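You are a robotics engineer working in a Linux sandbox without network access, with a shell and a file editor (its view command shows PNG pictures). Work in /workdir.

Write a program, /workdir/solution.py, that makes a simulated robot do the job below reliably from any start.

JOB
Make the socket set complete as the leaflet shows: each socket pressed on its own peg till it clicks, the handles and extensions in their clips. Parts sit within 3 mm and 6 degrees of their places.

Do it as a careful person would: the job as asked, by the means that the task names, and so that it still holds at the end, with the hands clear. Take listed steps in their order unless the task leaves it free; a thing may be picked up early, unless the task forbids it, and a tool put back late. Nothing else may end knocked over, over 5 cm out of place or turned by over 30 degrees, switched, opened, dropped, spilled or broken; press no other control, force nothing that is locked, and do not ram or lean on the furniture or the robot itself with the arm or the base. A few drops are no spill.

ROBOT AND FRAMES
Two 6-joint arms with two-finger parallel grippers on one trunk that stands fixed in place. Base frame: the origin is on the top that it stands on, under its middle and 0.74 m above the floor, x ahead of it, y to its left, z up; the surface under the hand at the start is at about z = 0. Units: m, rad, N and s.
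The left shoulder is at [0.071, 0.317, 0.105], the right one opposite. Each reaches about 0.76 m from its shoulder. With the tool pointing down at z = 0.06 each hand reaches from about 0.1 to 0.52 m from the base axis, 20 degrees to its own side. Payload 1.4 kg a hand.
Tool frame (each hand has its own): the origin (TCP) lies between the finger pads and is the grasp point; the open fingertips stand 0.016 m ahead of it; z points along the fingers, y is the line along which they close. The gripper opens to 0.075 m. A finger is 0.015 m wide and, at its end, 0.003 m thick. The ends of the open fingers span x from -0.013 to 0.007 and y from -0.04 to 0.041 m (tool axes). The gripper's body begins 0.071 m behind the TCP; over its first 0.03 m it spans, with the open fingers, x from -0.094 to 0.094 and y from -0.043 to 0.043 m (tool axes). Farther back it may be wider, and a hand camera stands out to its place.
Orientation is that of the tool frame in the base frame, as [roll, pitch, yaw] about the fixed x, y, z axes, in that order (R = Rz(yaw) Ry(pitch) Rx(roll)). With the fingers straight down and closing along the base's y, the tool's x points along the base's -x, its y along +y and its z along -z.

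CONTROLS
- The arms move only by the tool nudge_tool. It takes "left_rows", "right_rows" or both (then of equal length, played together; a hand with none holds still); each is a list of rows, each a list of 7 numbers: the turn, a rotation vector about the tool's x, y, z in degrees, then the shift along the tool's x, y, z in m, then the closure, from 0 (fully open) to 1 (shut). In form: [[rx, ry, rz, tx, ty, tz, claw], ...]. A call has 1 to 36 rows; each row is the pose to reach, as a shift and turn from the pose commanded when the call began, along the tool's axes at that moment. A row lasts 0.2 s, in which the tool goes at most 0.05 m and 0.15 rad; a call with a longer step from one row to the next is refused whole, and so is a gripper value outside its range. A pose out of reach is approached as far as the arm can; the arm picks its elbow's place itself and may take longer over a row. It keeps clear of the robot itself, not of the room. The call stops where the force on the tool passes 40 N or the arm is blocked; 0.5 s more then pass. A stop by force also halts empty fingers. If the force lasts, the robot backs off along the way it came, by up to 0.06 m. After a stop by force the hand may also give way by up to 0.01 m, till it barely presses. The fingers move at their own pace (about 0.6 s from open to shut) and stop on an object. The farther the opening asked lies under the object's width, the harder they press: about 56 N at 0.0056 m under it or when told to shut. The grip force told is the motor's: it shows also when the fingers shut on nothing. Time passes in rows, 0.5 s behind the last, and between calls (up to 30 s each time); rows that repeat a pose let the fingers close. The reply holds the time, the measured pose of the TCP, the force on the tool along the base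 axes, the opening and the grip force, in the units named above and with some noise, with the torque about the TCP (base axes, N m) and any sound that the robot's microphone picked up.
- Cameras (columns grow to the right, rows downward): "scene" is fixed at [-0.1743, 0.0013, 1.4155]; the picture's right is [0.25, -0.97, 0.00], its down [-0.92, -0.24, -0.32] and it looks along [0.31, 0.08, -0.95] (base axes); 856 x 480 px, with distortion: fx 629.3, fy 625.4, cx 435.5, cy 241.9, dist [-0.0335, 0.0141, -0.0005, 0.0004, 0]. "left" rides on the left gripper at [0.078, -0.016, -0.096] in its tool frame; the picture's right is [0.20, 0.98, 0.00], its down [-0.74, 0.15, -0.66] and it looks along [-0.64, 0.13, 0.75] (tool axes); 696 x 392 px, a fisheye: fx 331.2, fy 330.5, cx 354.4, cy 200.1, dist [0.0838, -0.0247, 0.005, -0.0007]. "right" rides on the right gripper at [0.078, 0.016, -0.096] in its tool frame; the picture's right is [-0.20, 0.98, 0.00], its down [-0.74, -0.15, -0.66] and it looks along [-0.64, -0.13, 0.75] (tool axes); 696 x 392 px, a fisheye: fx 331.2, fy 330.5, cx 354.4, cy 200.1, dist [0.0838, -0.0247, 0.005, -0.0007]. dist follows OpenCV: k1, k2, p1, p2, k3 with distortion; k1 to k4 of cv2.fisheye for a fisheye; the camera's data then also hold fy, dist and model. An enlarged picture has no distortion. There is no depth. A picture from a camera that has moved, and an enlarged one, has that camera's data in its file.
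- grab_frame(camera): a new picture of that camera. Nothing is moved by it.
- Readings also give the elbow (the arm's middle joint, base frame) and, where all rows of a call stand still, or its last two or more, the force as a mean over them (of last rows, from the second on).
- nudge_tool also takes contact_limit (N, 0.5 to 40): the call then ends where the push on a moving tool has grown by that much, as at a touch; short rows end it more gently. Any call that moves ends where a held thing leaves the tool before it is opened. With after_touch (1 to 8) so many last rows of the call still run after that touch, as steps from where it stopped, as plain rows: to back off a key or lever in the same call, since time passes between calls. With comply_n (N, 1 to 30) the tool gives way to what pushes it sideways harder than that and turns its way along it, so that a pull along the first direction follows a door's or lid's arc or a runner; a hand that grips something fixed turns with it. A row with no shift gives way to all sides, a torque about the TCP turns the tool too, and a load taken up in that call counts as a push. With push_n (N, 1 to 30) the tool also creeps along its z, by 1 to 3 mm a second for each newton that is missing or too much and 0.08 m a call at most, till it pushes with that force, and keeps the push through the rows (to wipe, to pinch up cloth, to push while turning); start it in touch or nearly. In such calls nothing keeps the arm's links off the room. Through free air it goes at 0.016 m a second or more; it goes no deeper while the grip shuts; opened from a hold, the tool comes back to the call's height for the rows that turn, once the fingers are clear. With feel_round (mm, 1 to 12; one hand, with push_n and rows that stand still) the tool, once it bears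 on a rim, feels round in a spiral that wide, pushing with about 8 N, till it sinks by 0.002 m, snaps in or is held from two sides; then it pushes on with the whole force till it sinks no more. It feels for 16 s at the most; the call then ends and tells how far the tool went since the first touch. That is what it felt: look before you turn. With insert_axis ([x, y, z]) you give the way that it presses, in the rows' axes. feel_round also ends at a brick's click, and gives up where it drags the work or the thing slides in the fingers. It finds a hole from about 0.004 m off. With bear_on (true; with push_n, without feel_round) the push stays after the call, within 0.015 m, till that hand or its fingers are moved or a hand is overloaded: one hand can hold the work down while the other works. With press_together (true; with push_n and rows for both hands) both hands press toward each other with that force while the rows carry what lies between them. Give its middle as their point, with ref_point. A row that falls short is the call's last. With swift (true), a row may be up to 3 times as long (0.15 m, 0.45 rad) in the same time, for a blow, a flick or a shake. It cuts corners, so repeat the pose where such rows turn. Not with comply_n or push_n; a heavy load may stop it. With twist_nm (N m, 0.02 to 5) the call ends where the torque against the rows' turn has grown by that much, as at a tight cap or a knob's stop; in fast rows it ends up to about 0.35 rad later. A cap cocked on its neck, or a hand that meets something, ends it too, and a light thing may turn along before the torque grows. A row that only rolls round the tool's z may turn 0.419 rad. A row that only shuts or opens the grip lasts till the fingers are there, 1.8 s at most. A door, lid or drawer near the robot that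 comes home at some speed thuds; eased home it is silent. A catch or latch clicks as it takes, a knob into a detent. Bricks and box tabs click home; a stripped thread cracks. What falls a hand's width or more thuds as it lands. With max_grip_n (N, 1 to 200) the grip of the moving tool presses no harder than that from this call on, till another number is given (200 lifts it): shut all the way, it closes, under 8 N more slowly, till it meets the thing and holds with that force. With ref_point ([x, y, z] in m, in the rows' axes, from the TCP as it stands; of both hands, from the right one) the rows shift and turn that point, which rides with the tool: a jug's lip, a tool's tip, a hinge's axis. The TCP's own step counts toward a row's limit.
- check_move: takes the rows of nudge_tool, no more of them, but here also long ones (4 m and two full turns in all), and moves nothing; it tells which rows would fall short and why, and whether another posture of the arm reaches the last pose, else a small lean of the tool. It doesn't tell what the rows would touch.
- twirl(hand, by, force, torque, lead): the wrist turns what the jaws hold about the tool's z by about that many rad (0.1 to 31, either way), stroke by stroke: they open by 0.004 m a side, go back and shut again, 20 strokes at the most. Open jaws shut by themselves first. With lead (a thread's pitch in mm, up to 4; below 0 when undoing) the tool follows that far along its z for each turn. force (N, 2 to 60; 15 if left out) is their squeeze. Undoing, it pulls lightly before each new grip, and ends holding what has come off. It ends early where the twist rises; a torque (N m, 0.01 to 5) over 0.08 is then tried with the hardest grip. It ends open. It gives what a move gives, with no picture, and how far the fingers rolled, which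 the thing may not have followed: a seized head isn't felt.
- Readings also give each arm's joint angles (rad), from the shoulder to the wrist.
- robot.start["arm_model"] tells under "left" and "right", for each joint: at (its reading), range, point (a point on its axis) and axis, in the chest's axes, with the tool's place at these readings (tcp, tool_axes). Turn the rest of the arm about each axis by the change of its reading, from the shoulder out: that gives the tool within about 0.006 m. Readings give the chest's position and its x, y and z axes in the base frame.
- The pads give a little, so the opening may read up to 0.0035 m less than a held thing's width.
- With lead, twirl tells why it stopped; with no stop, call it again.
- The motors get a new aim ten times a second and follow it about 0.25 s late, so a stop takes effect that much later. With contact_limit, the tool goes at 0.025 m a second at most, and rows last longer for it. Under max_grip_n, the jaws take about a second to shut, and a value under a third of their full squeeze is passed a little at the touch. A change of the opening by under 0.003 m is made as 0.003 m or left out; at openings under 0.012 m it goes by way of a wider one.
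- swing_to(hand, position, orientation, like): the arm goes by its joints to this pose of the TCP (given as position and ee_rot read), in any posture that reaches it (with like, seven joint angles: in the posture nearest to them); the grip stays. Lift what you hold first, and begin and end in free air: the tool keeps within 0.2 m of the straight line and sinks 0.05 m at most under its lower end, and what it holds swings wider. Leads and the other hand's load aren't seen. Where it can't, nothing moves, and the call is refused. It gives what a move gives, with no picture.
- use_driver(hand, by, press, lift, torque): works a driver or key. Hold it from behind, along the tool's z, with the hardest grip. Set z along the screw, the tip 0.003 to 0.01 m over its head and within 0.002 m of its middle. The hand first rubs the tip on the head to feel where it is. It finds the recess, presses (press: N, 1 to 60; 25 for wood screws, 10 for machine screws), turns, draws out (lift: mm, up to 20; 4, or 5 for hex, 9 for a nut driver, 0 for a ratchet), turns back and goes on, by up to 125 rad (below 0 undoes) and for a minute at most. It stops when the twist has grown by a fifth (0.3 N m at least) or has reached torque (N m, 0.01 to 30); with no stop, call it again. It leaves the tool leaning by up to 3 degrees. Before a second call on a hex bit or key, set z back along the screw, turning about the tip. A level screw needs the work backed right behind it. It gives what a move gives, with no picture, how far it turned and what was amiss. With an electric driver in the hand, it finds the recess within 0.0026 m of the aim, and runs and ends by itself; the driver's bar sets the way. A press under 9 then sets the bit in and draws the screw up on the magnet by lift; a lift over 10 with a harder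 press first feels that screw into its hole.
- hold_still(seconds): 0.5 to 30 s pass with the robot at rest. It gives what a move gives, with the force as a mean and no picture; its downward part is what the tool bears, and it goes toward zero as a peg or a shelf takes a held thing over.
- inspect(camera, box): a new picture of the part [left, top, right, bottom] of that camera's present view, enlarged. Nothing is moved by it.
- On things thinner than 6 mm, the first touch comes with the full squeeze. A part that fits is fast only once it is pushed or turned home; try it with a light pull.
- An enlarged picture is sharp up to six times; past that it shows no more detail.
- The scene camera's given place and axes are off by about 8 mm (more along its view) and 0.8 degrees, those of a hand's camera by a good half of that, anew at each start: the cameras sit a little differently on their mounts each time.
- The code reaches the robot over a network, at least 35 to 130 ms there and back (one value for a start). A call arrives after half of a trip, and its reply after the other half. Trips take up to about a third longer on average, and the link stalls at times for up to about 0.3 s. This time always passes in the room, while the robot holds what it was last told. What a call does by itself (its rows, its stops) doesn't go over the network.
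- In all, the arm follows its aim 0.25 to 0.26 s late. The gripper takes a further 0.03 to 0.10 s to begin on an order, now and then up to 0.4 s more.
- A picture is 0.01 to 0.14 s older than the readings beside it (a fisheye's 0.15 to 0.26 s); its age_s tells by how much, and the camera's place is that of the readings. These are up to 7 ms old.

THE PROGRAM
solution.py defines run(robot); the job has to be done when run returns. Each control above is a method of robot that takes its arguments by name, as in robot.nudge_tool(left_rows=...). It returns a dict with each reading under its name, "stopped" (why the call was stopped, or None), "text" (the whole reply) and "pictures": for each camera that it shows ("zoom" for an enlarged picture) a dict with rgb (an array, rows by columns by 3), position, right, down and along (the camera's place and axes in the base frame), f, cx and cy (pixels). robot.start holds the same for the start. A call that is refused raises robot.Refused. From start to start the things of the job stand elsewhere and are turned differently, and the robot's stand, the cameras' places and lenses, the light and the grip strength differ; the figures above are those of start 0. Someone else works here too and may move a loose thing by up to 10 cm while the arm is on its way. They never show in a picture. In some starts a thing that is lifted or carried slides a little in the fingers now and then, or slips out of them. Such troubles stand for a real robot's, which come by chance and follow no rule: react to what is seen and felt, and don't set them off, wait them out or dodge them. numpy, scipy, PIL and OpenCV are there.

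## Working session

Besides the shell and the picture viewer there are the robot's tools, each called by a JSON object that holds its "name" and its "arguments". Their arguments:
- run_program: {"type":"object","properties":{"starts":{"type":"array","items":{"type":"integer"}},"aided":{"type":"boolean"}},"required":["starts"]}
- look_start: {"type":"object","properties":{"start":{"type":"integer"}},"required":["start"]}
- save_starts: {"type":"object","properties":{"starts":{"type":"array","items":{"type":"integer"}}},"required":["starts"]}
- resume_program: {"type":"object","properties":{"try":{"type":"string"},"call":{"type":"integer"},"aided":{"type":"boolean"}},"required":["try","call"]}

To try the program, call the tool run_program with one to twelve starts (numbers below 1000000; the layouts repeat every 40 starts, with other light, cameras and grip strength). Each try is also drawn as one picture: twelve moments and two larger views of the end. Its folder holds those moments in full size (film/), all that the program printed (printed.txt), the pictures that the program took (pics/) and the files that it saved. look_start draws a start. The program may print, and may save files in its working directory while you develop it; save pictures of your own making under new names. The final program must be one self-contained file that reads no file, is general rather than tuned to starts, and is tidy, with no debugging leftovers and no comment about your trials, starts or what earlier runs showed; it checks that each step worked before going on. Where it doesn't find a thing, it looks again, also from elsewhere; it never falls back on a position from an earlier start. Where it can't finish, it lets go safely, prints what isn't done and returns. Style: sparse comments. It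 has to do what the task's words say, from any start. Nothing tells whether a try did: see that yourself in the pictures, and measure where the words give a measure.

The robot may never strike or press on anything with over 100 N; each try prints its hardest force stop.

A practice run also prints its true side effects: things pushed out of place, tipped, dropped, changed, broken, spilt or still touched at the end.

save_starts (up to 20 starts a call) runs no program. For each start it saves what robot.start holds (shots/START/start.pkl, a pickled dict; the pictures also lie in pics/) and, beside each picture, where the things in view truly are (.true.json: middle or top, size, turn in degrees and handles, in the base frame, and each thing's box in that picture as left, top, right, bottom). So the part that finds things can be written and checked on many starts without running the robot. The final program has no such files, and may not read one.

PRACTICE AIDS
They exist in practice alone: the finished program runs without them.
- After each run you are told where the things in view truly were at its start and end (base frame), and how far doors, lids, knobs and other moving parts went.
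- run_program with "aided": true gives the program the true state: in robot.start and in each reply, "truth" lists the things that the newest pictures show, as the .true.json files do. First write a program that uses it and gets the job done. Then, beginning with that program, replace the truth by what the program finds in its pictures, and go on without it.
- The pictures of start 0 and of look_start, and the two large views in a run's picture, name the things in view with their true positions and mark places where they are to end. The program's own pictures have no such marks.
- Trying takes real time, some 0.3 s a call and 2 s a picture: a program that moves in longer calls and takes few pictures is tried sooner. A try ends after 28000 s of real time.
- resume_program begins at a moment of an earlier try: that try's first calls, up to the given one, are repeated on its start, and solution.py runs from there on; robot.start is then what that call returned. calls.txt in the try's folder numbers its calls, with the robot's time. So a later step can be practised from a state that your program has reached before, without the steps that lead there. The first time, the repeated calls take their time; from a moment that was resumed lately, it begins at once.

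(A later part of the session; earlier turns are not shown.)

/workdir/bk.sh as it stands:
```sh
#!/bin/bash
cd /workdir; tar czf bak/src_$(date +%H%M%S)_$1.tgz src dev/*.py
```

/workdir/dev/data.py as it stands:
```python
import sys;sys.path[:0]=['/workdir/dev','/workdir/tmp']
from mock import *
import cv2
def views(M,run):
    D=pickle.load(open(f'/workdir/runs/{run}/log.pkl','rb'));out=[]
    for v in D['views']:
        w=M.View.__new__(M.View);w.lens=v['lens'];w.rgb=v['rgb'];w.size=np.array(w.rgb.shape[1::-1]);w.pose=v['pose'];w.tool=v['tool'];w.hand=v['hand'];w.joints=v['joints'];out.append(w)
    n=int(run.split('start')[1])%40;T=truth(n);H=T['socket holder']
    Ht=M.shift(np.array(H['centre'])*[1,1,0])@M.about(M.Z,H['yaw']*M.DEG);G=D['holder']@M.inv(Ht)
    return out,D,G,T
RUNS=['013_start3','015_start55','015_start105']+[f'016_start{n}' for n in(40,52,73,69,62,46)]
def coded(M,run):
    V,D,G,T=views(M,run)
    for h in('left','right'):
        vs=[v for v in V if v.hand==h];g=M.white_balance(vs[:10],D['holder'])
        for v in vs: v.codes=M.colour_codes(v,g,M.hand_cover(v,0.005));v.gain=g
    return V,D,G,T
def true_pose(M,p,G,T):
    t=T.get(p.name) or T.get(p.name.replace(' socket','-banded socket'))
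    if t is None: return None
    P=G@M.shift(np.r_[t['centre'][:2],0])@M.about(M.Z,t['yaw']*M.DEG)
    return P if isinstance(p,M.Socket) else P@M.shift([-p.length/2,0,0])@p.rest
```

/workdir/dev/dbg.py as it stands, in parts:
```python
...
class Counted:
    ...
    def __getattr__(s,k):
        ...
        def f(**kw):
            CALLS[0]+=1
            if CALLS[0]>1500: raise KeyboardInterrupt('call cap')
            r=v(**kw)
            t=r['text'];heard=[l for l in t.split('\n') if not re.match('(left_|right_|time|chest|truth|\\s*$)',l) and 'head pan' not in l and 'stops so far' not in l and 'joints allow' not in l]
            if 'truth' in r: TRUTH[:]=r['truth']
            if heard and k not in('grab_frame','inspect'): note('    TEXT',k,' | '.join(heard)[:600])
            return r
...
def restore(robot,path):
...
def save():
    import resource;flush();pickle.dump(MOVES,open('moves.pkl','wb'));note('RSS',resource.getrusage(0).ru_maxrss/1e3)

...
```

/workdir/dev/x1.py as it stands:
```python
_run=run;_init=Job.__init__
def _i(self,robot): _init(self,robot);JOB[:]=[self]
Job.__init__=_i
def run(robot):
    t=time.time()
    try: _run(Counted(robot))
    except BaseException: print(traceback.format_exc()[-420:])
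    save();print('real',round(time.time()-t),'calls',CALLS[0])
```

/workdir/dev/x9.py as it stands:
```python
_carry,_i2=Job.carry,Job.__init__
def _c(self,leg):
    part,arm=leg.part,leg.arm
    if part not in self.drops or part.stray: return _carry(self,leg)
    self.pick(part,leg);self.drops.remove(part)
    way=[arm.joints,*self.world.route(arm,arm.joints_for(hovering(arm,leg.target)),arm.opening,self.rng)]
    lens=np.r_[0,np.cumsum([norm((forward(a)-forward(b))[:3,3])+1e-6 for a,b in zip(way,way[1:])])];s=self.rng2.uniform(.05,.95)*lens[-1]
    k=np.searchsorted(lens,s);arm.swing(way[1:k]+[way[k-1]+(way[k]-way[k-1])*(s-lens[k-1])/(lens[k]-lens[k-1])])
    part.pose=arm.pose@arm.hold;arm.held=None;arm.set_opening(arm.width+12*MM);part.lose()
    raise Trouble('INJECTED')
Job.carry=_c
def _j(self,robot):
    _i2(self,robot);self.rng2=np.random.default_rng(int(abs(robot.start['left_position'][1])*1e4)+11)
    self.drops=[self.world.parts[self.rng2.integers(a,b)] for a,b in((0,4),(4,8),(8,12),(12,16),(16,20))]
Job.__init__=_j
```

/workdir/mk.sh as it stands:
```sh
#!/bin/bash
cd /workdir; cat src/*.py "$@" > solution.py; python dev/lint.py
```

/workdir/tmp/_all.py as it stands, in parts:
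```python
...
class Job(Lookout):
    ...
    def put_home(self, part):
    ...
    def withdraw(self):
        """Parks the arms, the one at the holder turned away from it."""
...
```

```bash
cd /workdir && cat src/e_arm.py; cat dev/smoke.py | head -60
```

```text
# ---------------------------------------------------------------- an arm

FULL_OPENING = 75 * MM


class Arm:
    """Moves one arm in true poses, making up for its friction and for the errors of its readings."""
    FRICTION = np.array([9, 15, 16, 12, 12, 13]) * 1e-3
    STIFFNESS = np.array([80, 80, 80, 10, 10, 10])
    PLAY = np.array([3.2, 1.4, 1.1, 2.6, 3.6, 6.2]) * 1e-3
    # Spread of the errors: twist of the base, joint offsets, twist of the camera's mount.
    SPREAD = np.array([25, 25, 8, 20, 20, 25, 5, 20, 20, 70, 30, 60, 2, 2, 7, 6, 6, 6]) * 1e-3
    REPEATABILITY = np.array([0.5, 0.5, 0.5, 2.7, 2.7, 2.7]) * 1e-3

    def __init__(self, robot, hand):
        self.robot, self.hand, self.reply = robot, hand, robot.start
        self.side = 1 if hand == 'left' else -1
        model = robot.start['arm_model'][hand]
        self.read_base = shift(np.add([*model['point'][0][:2], model['point'][1][2]], robot.start['chest position']))
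        self.read_mount = inv(self.read_pose()) @ camera_pose(robot.start['pictures'][hand])
        self.lens = View(robot.start['pictures'][hand])
        self.gain = np.ones(3, np.float32)
        self.errors = np.zeros(len(self.SPREAD))
        self.sightings = []
        self.refused = []
        self.aim, self.aim_known = self.joints, False
        self.edges = np.array([-self.FRICTION, self.FRICTION])
        self.opening = FULL_OPENING
        self.held = None
        self.hold = None
        self.width = 0.0
        self.sounds = ''

    def reading(self, name):
        return self.reply[f'{self.hand}_{name}']

    def read_pose(self):
        T = shift(self.reading('position'))
        T[:3, :3] = Rotation.from_euler('xyz', self.reading('ee_rot')).as_matrix()
        return T

    @property
    def joints(self):
        return inverse(inv(self.read_base) @ self.read_pose())

    @property
    def base(self):
        return self.read_base @ untwist(self.errors[:6])

    @property
    def mount(self):
        return self.read_mount @ untwist(self.errors[12:])

    @property
    def pose(self):
        return self.pose_for(self.with_play(self.joints))

    @property
    def parking(self):
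        return inverse(downward([0.16, 0, 0.05], 0, 0.06)) - self.errors[6:12]

    @property
    def clicked(self):
        return 'snap' in self.sounds or 'click' in self.sounds

    def with_play(self, q):
        return q + self.PLAY * np.tanh((q - self.aim) / 0.003)

    def pose_for(self, q):
        return self.base @ forward(q + self.errors[6:12])

    def joints_for(self, T):
        return inverse(inv(self.base) @ T) - self.errors[6:12]

    def reaches(self, T, room=0.05):
        q = self.joints_for(T)
        return np.minimum(joint_room(q), joint_room(q + self.errors[6:12])) > room

    # -- seeing

    def look(self, box=None):
        if box is None:
            view = View(self.robot.grab_frame(camera=self.hand)['pictures'][self.hand])
        else:
            view = View(self.robot.inspect(camera=self.hand, box=[int(b) for b in box])['pictures']['zoom'])
        view.joints = self.with_play(inverse(inv(self.read_base) @ view.read_pose @ inv(self.read_mount)))
        view.arm, view.opening = self, self.reading('gripper_width')
        return self.place_view(view)

    def place_view(self, view):
        view.tool = self.pose_for(view.joints)
        view.pose = view.tool @ self.mount
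        view.gain = self.gain
        view.codes = view.backdrop = np.where(hand_cover(view), np.int32(-1), colour_codes(view.smooth(0.6)))
        return view

    def calibrate(self, q, camera, information):
        """Adds a measured camera pose and fits the arm's errors to all of them."""
        covariance = inv(information + np.eye(6)) + np.diag(self.REPEATABILITY ** 2)
        self.sightings.append((q, camera, np.linalg.cholesky(inv(covariance)).T))
        joints, cameras, weights = map(np.array, zip(*self.sightings))

        def misses(e):
            tools = self.read_base @ untwist(e[:6]) @ forward(joints + e[6:12])
            miss = twist(inv(tools) @ cameras @ inv(self.read_mount @ untwist(e[12:])))
            return np.r_[(weights @ miss[..., None]).ravel(), e / self.SPREAD]

        self.errors = least_squares(misses, self.errors, loss='huber', f_scale=2.5, x_scale=self.SPREAD).x

    # -- moving

    def command(self, control, **arguments):
        try:
            self.reply = getattr(self.robot, control)(**arguments)
        except self.robot.Refused as refusal:
            raise Trouble(f'the {self.hand} arm refused a move: {refusal}') from None
        self.sounds += ''.join(line for line in self.reply['text'].splitlines() if 'heard' in line)
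        if self.held and self.reading('gripper_width') < self.width - 4 * MM or 'left the tool' in (self.reply['stopped'] or ''):
            self.aim, self.aim_known = self.joints, False
            part, self.held = self.held, None
            if part:
                part.pose = self.pose @ self.hold
                part.lose()
            raise Trouble(f'the {part.name if part else "load"} slipped out of the {self.hand} hand')

    def resync(self, rise=0.0):
        """Commands an absolute pose, for when the commanded pose is not known."""
        T = shift(Z * rise) @ self.read_pose()
        self.command('swing_to', hand=self.hand, position=T[:3, 3].tolist(), like=self.reading('joint angles'),
                     orientation=Rotation.from_matrix(T[:3, :3]).as_euler('xyz').tolist())
        self.aim, self.aim_known = inverse(inv(self.read_base) @ T), not self.reply['stopped']

    def send(self, aims, opening=None):
        """Plays joint aims as rows, split so that no row and no call is too long."""
        self.opening = self.opening if opening is None else min(opening, FULL_OPENING)
        rows = [self.aim]
        for aim in np.clip(aims, LOWEST + 0.002, HIGHEST - 0.002):
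            step = twist(inv(forward(rows[-1])) @ forward(aim))
            count = int(max(norm(step[:3]) / 0.04, norm(step[3:]) / 0.125)) + 1
            rows.extend(np.linspace(rows[-1], aim, count + 1)[1:])
        for first in range(1, len(rows), 36):
            chunk = np.array(rows[first:first + 36])
            moves = twist(inv(forward(self.aim)) @ forward(chunk))
            table = np.c_[moves[:, 3:] / DEG, moves[:, :3], np.full(len(chunk), 1 - self.opening / FULL_OPENING)]
            self.command('nudge_tool', **{f'{self.hand}_rows': table.tolist()})
            self.aim = chunk[-1]
            guarded = "robot's body" in self.reply['text']
            if guarded:
                self.refused.append(chunk[abs(chunk - self.joints).max(1).argmin()])
            if guarded or self.reply['stopped'] or abs(self.joints - self.aim).max() > 0.25:
                self.aim, self.aim_known = self.joints, False
                raise Trouble(f'the {self.hand} arm stopped: {self.reply["stopped"] or "short of its aim"}')

    def yielding(self, q, point, force):
        """How far the joints give way to a force on a point of the tool."""
        frames = joint_frames(q)
        point = at(frames[-1], point)
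        torques = [(frame[..., :3, :3] @ axis * np.cross(point - frame[..., :3, 3], force)).sum(-1)
                   for frame, axis in zip(frames, AXES)]
        return np.stack(torques, -1) / self.STIFFNESS

    def sag(self, q):
        if self.held is None:
            return np.zeros(6)
        return self.yielding(q, at(self.hold, Z * self.held.balance), -Z * self.held.weight)

    def follow(self, path, opening=None, learn=True):
        """Leads each joint by its friction and its load, so that the arm itself passes through the path."""
        aims, rest, lead = [], self.with_play(self.joints), np.zeros(6)
        ahead = self.aim - rest + self.sag(rest)
        for q in path:
            moving = abs(q - rest) > 0.002
            lead = np.where(moving, np.sign(q - rest), lead)
            rest = np.where(moving, q, rest)
            ahead = np.where(lead, np.where(lead > 0, self.edges[1], self.edges[0]) + lead * self.PLAY, ahead)
            aims.append(rest + ahead - self.sag(q))
        self.send(aims + aims[-1:], opening)
        if learn:
            lag = np.clip(rest + lead * self.PLAY - self.joints, -0.02, 0.02)
            self.edges += 0.5 * lag * np.array([lead < 0, lead > 0])

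    def line(self, goal, step=0.015, learn=True):
        """Moves the tool along a straight line."""
        start = self.pose
        move = twist(inv(start) @ goal)
        count = int(max(norm(move[:3]) / step, norm(move[3:]) / 0.08)) + 1
        parts = np.r_[np.arange(1, count), count - 0.3, count] / count
        path = self.joints_for(start @ untwist(np.outer(parts, move)))
        if joint_room(path[-1]) < 0:
            raise Trouble(f'a pose is out of reach for the {self.hand} arm')
        self.follow(path, learn=learn)

    def settle(self, goal, point, tolerance, tries=5):
        """Repeats the move until a point of the tool is near enough to where the goal has it; False if something bears it up."""
        edges = self.edges.copy()
        for _ in range(tries):
            self.line(goal)
            miss = at(self.pose, point) - at(goal, point)
            note('     in', miss / MM)
            if norm(miss * [1, 1, 0.6]) < tolerance:
                break
        blocked = miss[2] > 3.5 * MM and norm(miss) > 5.5 * MM
        self.edges = edges if blocked else self.edges
        return not blocked

    def swing(self, waypoints, opening=None):
        """Moves joint by joint through the waypoints."""
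        path = [self.joints]
        for q in waypoints:
            span = max(abs(q - path[-1]).max() / 0.08, norm((forward(q) - forward(path[-1]))[:3, 3]) / 0.03)
            count = int(span) + 1
            path.extend(path[-1] + np.outer(np.r_[np.arange(1, count), count - 0.3, count] / count, q - path[-1]))
        self.follow(path[1:], opening)

    def push(self, point, force):
        """Presses on with a point of the tool from where it stands, by aiming past it."""
        q = self.joints_for(shift(unit(force) * 3 * MM) @ self.pose)
        way = q - self.with_play(self.joints)
        lead = np.where(way > 0, self.edges[1], self.edges[0]) * (abs(way) > 0.002)
        try:
            self.send([q + lead - self.sag(q) + self.yielding(q, point, force)] * 2)
        except Trouble:
            if self.held is None or not self.clicked:
                raise

    def relax(self):
        """Stops pressing on whatever the tool touches, so that the hand stays still when it opens."""
        self.send([self.joints + self.edges.mean(0)] * 2)

    def set_opening(self, opening):
        self.send([self.aim] * 3, opening)


"""Runs the logic on a kinematic mock, with made-up vision and random faults."""
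import sys,collections;sys.path[:0]=['/workdir/dev']
from data import *
M=load('\nimport traceback\nNOTES=[]\ndef note(*a): NOTES.append(a)\ndef compare(*a): pass\ndef state(*a): pass\ndef checkpoint(*a): pass');from _all import *
n=int(sys.argv[1]);fault=float(sys.argv[2]);rng=np.random.default_rng(n);r=Robot(M,n);job=Job(r);w=job.world;t=time.time()
TRUE={p.name:true_pose(M,p,np.eye(4),r.truth) for p in w.parts}
for i,(k,v) in enumerate(TRUE.items()):
    if v is None: TRUE[k]=shift([-.06+.025*i,r.holder()[1,3]+.53*(-1)**i,0])
keep=sys.argv[3].split(',') if len(sys.argv)>3 else None
M.search_holder=lambda *a:r.holder();M.search_leaflet=lambda v,H:H@shift(Y*.16);M.white_balance=lambda *a:np.ones(3,np.float32)
M.fit_edges=lambda view,e,start,*a,**k:Fit(start,np.eye(6)*1e6,500,.8 if rng.random()>fault else .2)
Arm.calibrate=lambda s,q,c,i:s.sightings.append((q,c,i))
def loc(part,views,spots,*a,**k): return (.8,TRUE[part.name])
def sk(world,part,views,spots,g):
    T=shift(part.last_seen*[1,1,0]) if part.last_seen is not None else shift(TRUE[part.name][:3,3]*[1,1,0])
    if rng.random()<fault: return .1,T
    if rng.random()<.6: return .5,TRUE[part.name]
    return .5,T@about(Z,rng.uniform(0,6))@shift(Z*.014)@part.stances[rng.integers(len(part.stances))]
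M.seek=sk;M.refine=lambda w,p,poses,*a,**k:poses[0];M.evidence=lambda *a:(np.array([.5]),np.array([1.]));M.shaft_slope=lambda *a:0 if rng.random()>fault else .1
M.drive_roll=lambda *a:0.0 if rng.random()>.4 else rng.choice([-1,1])*1.745
M.locate=loc;M.polish=lambda part,pose,*a,**k:(.8 if rng.random()>fault else .1,pose);M.slide_along=lambda p,pose,v:(.5,pose)
M.agreement=lambda part,poses,*a,**k:.8-abs(np.arange(len(poses))-len(poses)//2)*.01
pick=Job.pick
def _p(s,part,leg):
    r.grip[leg.arm.hand]=0;r.want=leg.grasp.width-.001;pick(s,part,leg)
Job.pick=_p;nud=r.nudge_tool
def _n(**k):
    h='left' if 'left_rows' in k else 'right';a=job.arms[h=='right'];c=k[h+'_rows'][-1][6]
    if c==1 and not a.held and r.width[h]>.01: r.grip[h]=r.want
    if c<1: r.grip[h]=0
    o=nud(**k);a.reply=o
    if a.held and isinstance(a.held,Socket) and norm(at(a.pose,a.hold[:3,3])-w.home(a.held)[:3,3])<.06 and (a.pose@a.hold)[2,3]<PLATE-.002 and rng.random()>fault: o['text']='heard: snap'
    if rng.random()<fault/8 and w.leaflet is not None and all(p.pose is not None for p in w.parts): o['stopped']='force';r.cmd={h:r.T(h) for h in r.cmd}
    if a.held and rng.random()<fault/10: r.grip[h]=0;o[h+'_gripper_width']=0;r.cmd={h:r.T(h) for h in r.cmd}
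    return o
r.nudge_tool=_n
_sq=Job.square_up
def _q(s,R):
    r.want=.0115;_sq(s,R)
Job.square_up=_q
if keep:
    sv=Job.survey
    def _s(s):
        sv(s)
        if len(sys.argv)>4: R=w.parts[17];R.roll=np.float64(sys.argv[4])*DEG;R.stray=R.toppled
        for p in w.parts:
            if not any(p.name.startswith(k) for k in keep): p.pose,p.seated=w.home(p),True
    Job.survey=_s
M.Job=lambda robot:job
if hasattr(M,'run'): M.run(r)
else: job.complete();job.withdraw()
print('left',[p.name for p in w.parts if not p.seated],'calls',r.calls,round(time.time()-t),'s',collections.Counter(' '.join(str(x)[:38] for x in a[:2]) for a in M.NOTES if a[0] in('TROUBLE','TOUR','NO WAY')),[a[1][-300:] for a in M.NOTES if a[0]=='PERSIST'])
import os
if os.environ.get('V'): print('; '.join(' '.join(str(np.round(x,1)) if not isinstance(x,str) else x[:25] for x in a) for a in M.NOTES if a[0] in('LEG','TROUBLE','NO WAY','  check')))
```

```bash
cd /workdir && grep -n "def lose" -A8 src/b_model.py; cat > dev/x10.py <<'E'
CASES={'419':('060_start419',612,'teal socket',[.4935,.217,.0157]),'408':('060_start408',1089,'deep yellow socket',[.376,-.3107,.026])}
def run(robot):
    t=time.time();robot=Counted(robot)
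    try:
        d,call,name,seen=CASES['419' if robot.start['time']<2000 else '408']
        job=restore(robot,f'/workdir/runs/{d}/ck_{call}.pkl');w=job.world;CALLS[0]=0
        part=next(p for p in w.parts if p.name==name);part.pose,part.seated,part.last_seen=None,False,np.array(seen)
        was=[p for p in w.parts if p.seated]
        for _ in range(2):
            for p in [part]+was:
                if not p.seated: p.missing=False;job.put_home(p)
        job.withdraw()
        print([p.name for p in [part]+was if not p.seated])
    except Exception: print(traceback.format_exc()[-420:])
    save();print('real',round(time.time()-t),'calls',CALLS[0])
E
./mk.sh dev/dbg.py dev/x1.py dev/x10.py; (timeout 500 python dev/smoke.py 3 0.05 red,deep\ red,ratchet) 2>&1 | tail -5
```

```text
77:    def lose(self):
78-        self.last_seen, self.pose, self.seated, self.roll = self.middle, None, False, 0.0
79-
80-
81-class Socket(Part):
82-    def __init__(self, colour, size, u, v, deep=False):
83-        height = 66 if deep else 42 if size >= 24 else 38
84-        top = 0.665 * size + 1
85-        foot = min(max(top, 11), 15)
unused: []
Setback: the left arm stopped: force.
Setback: the right arm stopped: force.
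Setback: the right arm stopped: force.
The set is complete.
left [] calls 636 167 s Counter({'TROUBLE the left arm stopped: force': 2, 'TROUBLE the deep red socket slipped out of the': 1, 'TROUBLE the right arm stopped: force': 1}) ['ll.py", line 936, in set_opening\n    self.send([self.aim] * 3, opening)\n    ~~~~~~~~~^^^^^^^^^^^^^^^^^^^^^^^^^\n  File "/workdir/tmp/_all.py", line 857, in send\n    raise Trouble(f\'the {self.hand} arm stopped: {self.reply["stopped"] or "short of its aim"}\')\n_all.Trouble: the right arm stopped: force\n']
```

{"name": "resume_program", "arguments": {"try": "060_start419", "call": 612, "aided": true}}

```text
start 419: the program ran to its end; ended at 1880 s after 240 calls; force stops 0; side effects: none; picture: runs/061_start419/film.png
truly, at the start (base frame, m): socket holder middle [0.303, 0.185, 0.018], turned -88.0 degrees; ratchet handle middle [0.198, 0.657, 0.017], turned -26.0 degrees; short extension middle [0.429, -0.088, 0.01], turned -94.0 degrees; long extension middle [0.278, -0.252, 0.009], turned 5.0 degrees; spinner handle middle [0.441, 0.527, 0.013], turned -90.0 degrees; red-banded socket middle [0.151, 0.441, 0.021], turned -121.0 degrees; orange-banded socket middle [0.134, -0.082, 0.021], turned 12.0 degrees; yellow-banded socket middle [0.283, 0.49, 0.021], turned 70.0 degrees; green-banded socket middle [0.293, -0.124, 0.021], turned 62.0 degrees; teal-banded socket middle [0.377, 0.569, 0.019], turned -133.0 degrees; blue-banded socket middle [0.087, 0.002, 0.019], turned -77.0 degrees; purple-banded socket middle [0.15, 0.501, 0.019], turned -6.0 degrees; pink-banded socket middle [0.335, -0.062, 0.019], turned 160.0 degrees; brown-banded socket middle [0.322, 0.552, 0.019], turned -35.0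 degrees; white-banded socket middle [0.213, -0.091, 0.019], turned -54.0 degrees; black-banded socket middle [0.241, 0.555, 0.019], turned 96.0 degrees
truly, at the end (base frame, m): socket holder middle [0.303, 0.185, 0.018], turned -88.0 degrees; ratchet handle middle [0.198, 0.657, 0.017], turned -26.0 degrees; short extension middle [0.429, -0.088, 0.01], turned -94.0 degrees; long extension middle [0.278, -0.252, 0.009], turned 5.0 degrees; spinner handle middle [0.441, 0.527, 0.013], turned -90.0 degrees; red-banded socket middle [0.375, 0.339, 0.033], turned 161.0 degrees; orange-banded socket middle [0.377, 0.285, 0.033], turned 45.0 degrees; yellow-banded socket middle [0.379, 0.235, 0.033], turned -17.0 degrees; green-banded socket middle [0.381, 0.188, 0.033], turned 61.0 degrees; teal-banded socket middle [0.383, 0.145, 0.031], turned 167.0 degrees; blue-banded socket middle [0.087, 0.002, 0.019], turned -77.0 degrees; purple-banded socket middle [0.15, 0.501, 0.019], turned -6.0 degrees; pink-banded socket middle [0.335, -0.062, 0.019], turned 160.0 degrees; brown-banded socket middle [0.322, 0.552, 0.019], turned -35.0 degrees; white-banded socket middle [0.213, -0.091, 0.019], turned -54.0 degrees; black-banded socket middle [0.241, 0.555, 0.019], turned 96.0 degrees
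[]
real 397 calls 240
```

```bash
cd /workdir && grep -v "holder\|  in " runs/061_start419/notes.txt | cut -c1-200
```

```text
11   seek teal socket [9.5, 9.5, 1.8, 4.8, 3.8, 2.1, 3.1] [491.5, 217.6, 15.7] [0.1, -1.0, 0.0]
17   seek teal socket [10.4, 10.4, 2.6, 4.8, 4.0, 3.6, 1.4] [493.2, 218.2, 15.7] [0.0, -1.0, 0.0]
39   seek teal socket [10.8, 10.8, 1.4, 3.4, 2.0, 4.2, -0.2] [493.0, 218.0, 15.7] [-0.0, -1.0, 0.0]
45   seek teal socket [11.4, 11.4, -0.5, 2.9, 7.0, 3.8, -0.1] [492.9, 217.9, 15.7] [-0.0, -1.0, 0.0]
139   seek teal socket [10.5, 10.5, 1.9, 2.9, 5.2, 2.3, -0.9] [492.8, 217.7, 15.8] [-0.0, -1.0, -0.0]
149   seek teal socket [11.0, 11.0, -0.1, 3.4, 7.8, 4.3, -0.7] [492.2, 218.0, 15.7] [-0.0, -1.0, 0.0]
149    VS est [-63.1, 113.8, -15.3] true [-65.1, 111.9, -16.0] tilt 90.0 yaw -177.0
149 LEG teal socket left -0.91 rest
151 spot teal socket 0.12 1.87 [1.0, 1.7, -0.0]
151    VS est [-64.8, 116.2, -15.3] true [-65.1, 111.9, -16.0] tilt 90.0 yaw -177.0
154   width left -0.2 [0.1, -0.3, -0.7] [90.0, 0.0, -0.0]
177   seek teal socket [50.6, 50.6, 28.3, 30.8, 33.2, 28.2, 38.5] [148.9, 10.8, 15.7] [0.0, -1.0, 0.0]
188   seek teal socket [52.6, 52.6, 24.8, 35.8, 42.8, 28.2, 29.7] [149.3, 10.3, 15.7] [0.0, -1.0, 0.0]
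188    VS est [128.8, -238.9, -15.3] true [127.8, -238.1, -15.0] tilt 90.0 yaw -178.0
188 LEG teal socket right 8.45 rest
192 spot teal socket 0.53 1.68 [2.2, -3.1, 0.0]
192    VS est [131.9, -235.2, -15.3] true [127.8, -238.1, -15.0] tilt 90.0 yaw -178.0
195   width right -1.56 [-0.5, -0.6, -0.2] [0.0, 136.0, 0.0]
217   seek teal socket [43.4, 43.4, 24.1, 22.8, 26.8, 28.4, 27.8] [162.3, 31.3, 19.6] [0.0, -0.0, 1.0]
223   seek teal socket [47.8, 47.8, 32.6, 29.7, 28.6, 31.8, 32.0] [162.8, 31.3, 19.8] [0.0, -0.0, 1.0]
223   identify teal socket 8.1
223    VS est [109.3, -224.1, -12.0] true [109.4, -222.4, -12.0] tilt 0.0 yaw 151.0
223 LEG teal socket left 14.3 home
225 spot teal socket 0.76 [1.2, -1.2, 0.0]
225    VS est [110.5, -222.9, -12.0] true [109.4, -222.4, -12.0] tilt 0.0 yaw 151.0
228   width left -1.56 [-0.8, 0.3, -1.3] [-0.0, -170.0, -0.0]
231   hold 1.0 102.0 0.91 [0.2, -0.3, -0.0] [0.7, 0.3, 3.0]
233    VS est [-1.0, 0.1, 21.1] true [-0.9, 0.6, 20.0] tilt 1.0 yaw 167.0
235   down [-0.1, 1.7, 6.7] [3.0, -0.6, 7.8] 57.29
236     TEXT nudge_tool heard: snap
236   push 14.0 [0.0, 2.3, -0.2] [-0.1, -0.1, 14.1]
239 CHECKPOINT teal socket 239
240 RSS 558.46
```

{"name": "resume_program", "arguments": {"try": "060_start408", "call": 1089, "aided": true}}

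```text
start 408: the program ran to its end; ended at 2935 s after 272 calls; force stops 0; side effects: none; picture: runs/062_start408/film.png
truly, at the start (base frame, m): socket holder middle [0.338, -0.202, 0.018], turned -92.0 degrees; ratchet handle middle [0.296, 0.26, 0.017], turned 4.0 degrees; short extension middle [0.469, -0.527, 0.01], turned -61.0 degrees; long extension middle [0.294, -0.664, 0.009], turned 9.0 degrees; spinner handle middle [0.437, 0.105, 0.013], turned -108.0 degrees; red-banded socket middle [0.104, -0.052, 0.021], turned -89.0 degrees; orange-banded socket middle [0.099, -0.578, 0.021], turned -2.0 degrees; yellow-banded socket middle [0.278, 0.085, 0.021], turned 77.0 degrees; green-banded socket middle [0.285, -0.519, 0.021], turned 71.0 degrees; teal-banded socket middle [0.352, 0.192, 0.019], turned -132.0 degrees; blue-banded socket middle [0.171, -0.398, 0.019], turned -112.0 degrees; purple-banded socket middle [0.097, 0.091, 0.019], turned 20.0 degrees; pink-banded socket middle [0.444, -0.45, 0.019], turned 153.0 degrees; brown-banded socket middle [0.262, 0.142, 0.019], turned -41.0 degrees; white-banded socket middle [0.14, -0.5, 0.019], turned -45.0 degrees; black-banded socket middle [0.209, 0.135, 0.019], turned 72.0 degrees
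truly, at the end (base frame, m): socket holder middle [0.338, -0.202, 0.018], turned -92.0 degrees; ratchet handle middle [0.301, -0.145, 0.036], turned -92.0 degrees; short extension middle [0.297, -0.324, 0.031], turned -92.0 degrees; long extension middle [0.257, -0.111, 0.031], turned -92.0 degrees; spinner handle middle [0.251, -0.286, 0.031], turned -92.0 degrees; red-banded socket middle [0.42, -0.054, 0.033], turned -143.0 degrees; orange-banded socket middle [0.419, -0.108, 0.033], turned 147.0 degrees; yellow-banded socket middle [0.417, -0.158, 0.033], turned 75.0 degrees; green-banded socket middle [0.416, -0.205, 0.033], turned 170.0 degrees; teal-banded socket middle [0.415, -0.248, 0.031], turned -111.0 degrees; blue-banded socket middle [0.413, -0.288, 0.031], turned -92.0 degrees; purple-banded socket middle [0.412, -0.325, 0.031], turned -141.0 degrees; pink-banded socket middle [0.411, -0.359, 0.031], turned 64.0 degrees; brown-banded socket middle [0.356, -0.051, 0.031], turned -51.0 degrees; white-banded socket middle [0.355, -0.094, 0.031], turned 142.0 degrees; black-banded socket middle [0.354, -0.138, 0.031], turned 14.0 degrees
[]
real 483 calls 272
```

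```bash
cd /workdir; grep -v "holder\|  in " runs/062_start408/notes.txt | cut -c1-200; ls runs/062_start408/film
```

```text
15   seek deep yellow socket [13.5, 13.5, 4.7, 0.2, 2.1, 1.0, 6.4] [376.1, -310.5, 26.2] [0.2, -1.0, -0.0]
23   seek deep yellow socket [12.9, 12.9, -1.0, 0.5, 2.7, -7.6, -7.7] [377.9, -310.1, 25.8] [0.2, -1.0, 0.0]
52   seek deep yellow socket [14.3, 14.3, -0.0, 4.9, -2.4, -7.5, -11.8] [376.2, -310.9, 26.1] [0.2, -1.0, -0.0]
60   seek deep yellow socket [14.0, 14.0, -5.5, 3.6, -2.9, -9.6, -8.7] [377.9, -310.5, 25.9] [0.2, -1.0, -0.0]
146   seek deep yellow socket [13.0, 13.0, -4.6, -1.3, 1.8, -8.4, -4.8] [377.6, -310.4, 25.9] [0.2, -1.0, 0.0]
157   seek deep yellow socket [13.2, 13.2, -7.0, -0.9, 0.4, -8.4, -7.1] [377.4, -310.4, 26.2] [0.2, -1.0, -0.0]
157    VS est [51.4, 36.9, -19.1]
157 LEG pink socket right 11.15 rest
159 spot pink socket 0.71 [0.6, -0.6, 0.0]
159    VS est [0.6, 0.6, 0.0] true [-0.0, 0.4, 0.0] tilt 0.0 yaw 100.0
162   width right -1.49 [0.2, -0.0, 1.7] [-0.0, -180.0, -0.0]
163     TEXT nudge_tool heard: pop
168 LEG deep yellow socket right 0.89 rest
170 spot deep yellow socket 0.46 0.89 [1.9, 2.0, 0.0]
170    VS est [51.4, 36.9, -19.1]
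173   width right -0.2 [0.9, 1.1, 1.2] [90.0, 0.0, -0.0]
195   seek deep yellow socket [60.9, 60.9, 32.0, 14.4, 15.2, 26.4, 27.5] [228.2, -553.4, 13.9] [-0.8, 0.6, -0.0]
203   seek deep yellow socket [62.8, 62.8, 33.2, 15.3, 17.4, 12.9, 17.7] [228.2, -553.5, 13.8] [-0.8, 0.6, -0.0]
203    VS est [297.5, -107.6, -31.2]
203 LEG deep yellow socket right 9.28 rest
205 spot deep yellow socket 0.75 1.09 [-2.1, 1.0, -0.0]
205    VS est [297.3, -110.2, -31.2]
209   width right -1.77 [3.0, -1.3, -0.4] [0.0, 136.0, 0.0]
231   seek deep yellow socket [64.1, 64.1, 41.8, 19.3, 19.2, 11.2, 9.9] [140.9, -581.4, 33.2] [-0.0, 0.0, 1.0]
239   seek deep yellow socket [68.1, 68.1, 41.7, 12.7, 16.6, 9.8, 15.4] [139.9, -581.4, 33.2] [-0.0, -0.0, 1.0]
239   identify deep yellow socket 8.03
239    VS est [326.3, -195.3, -12.0]
239 LEG deep yellow socket right 13.5 home
241 spot deep yellow socket 0.76 [0.6, -0.6, 0.0]
241    VS est [326.9, -194.7, -12.0]
244   width right -1.47 [-0.6, 0.3, 0.3] [-0.0, -160.0, -0.0]
247   hold 1.0 112.0 0.88 [0.1, 0.3, -0.0] [-0.7, -0.6, -1.6]
249    VS est [0.6, 0.3, 21.1]
251   down [-1.6, -0.3, 7.8] [-1.4, -1.6, 6.0] 57.29
252     TEXT nudge_tool heard: snap
252   push 14.0 [-2.7, -0.3, 1.5] [2.1, 0.2, 11.9]
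255 CHECKPOINT deep yellow socket 255
255 LEG pink socket right 13.56 home
257 spot pink socket 0.58 [-3.1, 0.0, 0.0]
257    VS est [145.7, -88.3, -12.0] true [145.0, -85.6, -12.0] tilt 0.0 yaw 107.0
260   width right -1.79 [-0.9, -1.1, -0.4] [-0.0, -170.0, -0.0]
263   hold 1.0 86.0 0.84 [0.3, 0.7, -0.1] [-1.3, -0.6, -0.7]
265    VS est [0.3, 2.1, 22.6] true [0.9, 2.5, 21.0] tilt 1.0 yaw 64.0
267   down [-0.2, -0.0, 6.2] [4.7, -1.8, 8.8] 57.29
268     TEXT nudge_tool heard: snap
268   push 14.0 [0.3, 0.1, -0.6] [2.0, -1.3, 15.3]
271 CHECKPOINT pink socket 271
272 RSS 608.4
00_0s.png
01_63s.png
02_123s.png
03_203s.png
04_379s.png
05_628s.png
06_1024s.png
07_1267s.png
08_1566s.png
09_1933s.png
10_2387s.png
11_2935s.png
```

View /workdir/runs/062_start408/film.png

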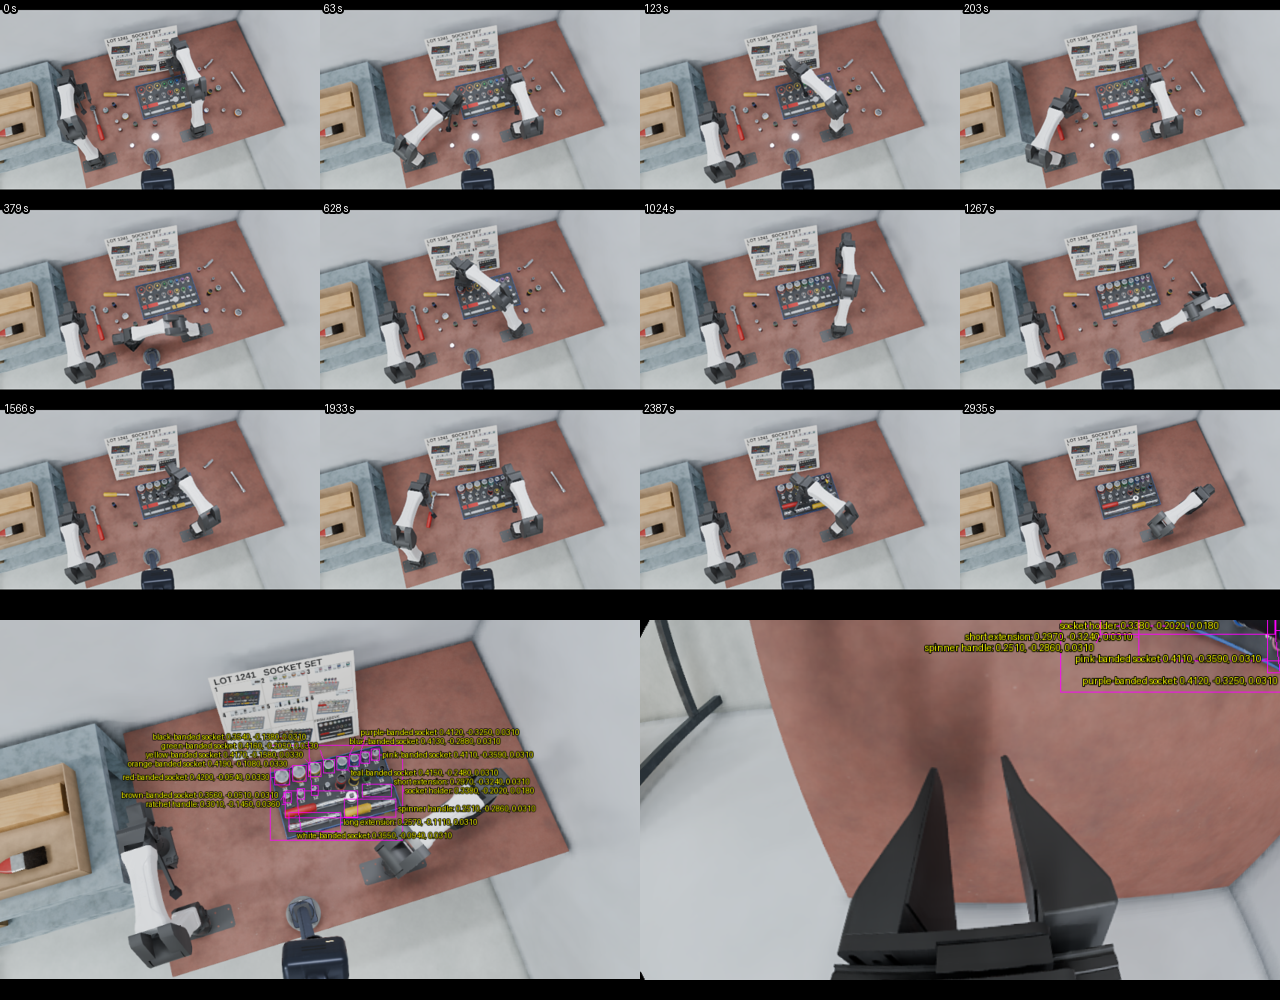

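```bash
cd /workdir && ./bk.sh ends && sed -i 's/CALLS\[0\]>1500/CALLS[0]>1700/' dev/dbg.py && ./mk.sh dev/dbg.py dev/x1.py dev/x9.py; df -h /workdir | tail -1; du -sh runs
```

```text
unused: []
/dev/vda        252G   24G   58G  30% /
21G	runs
```

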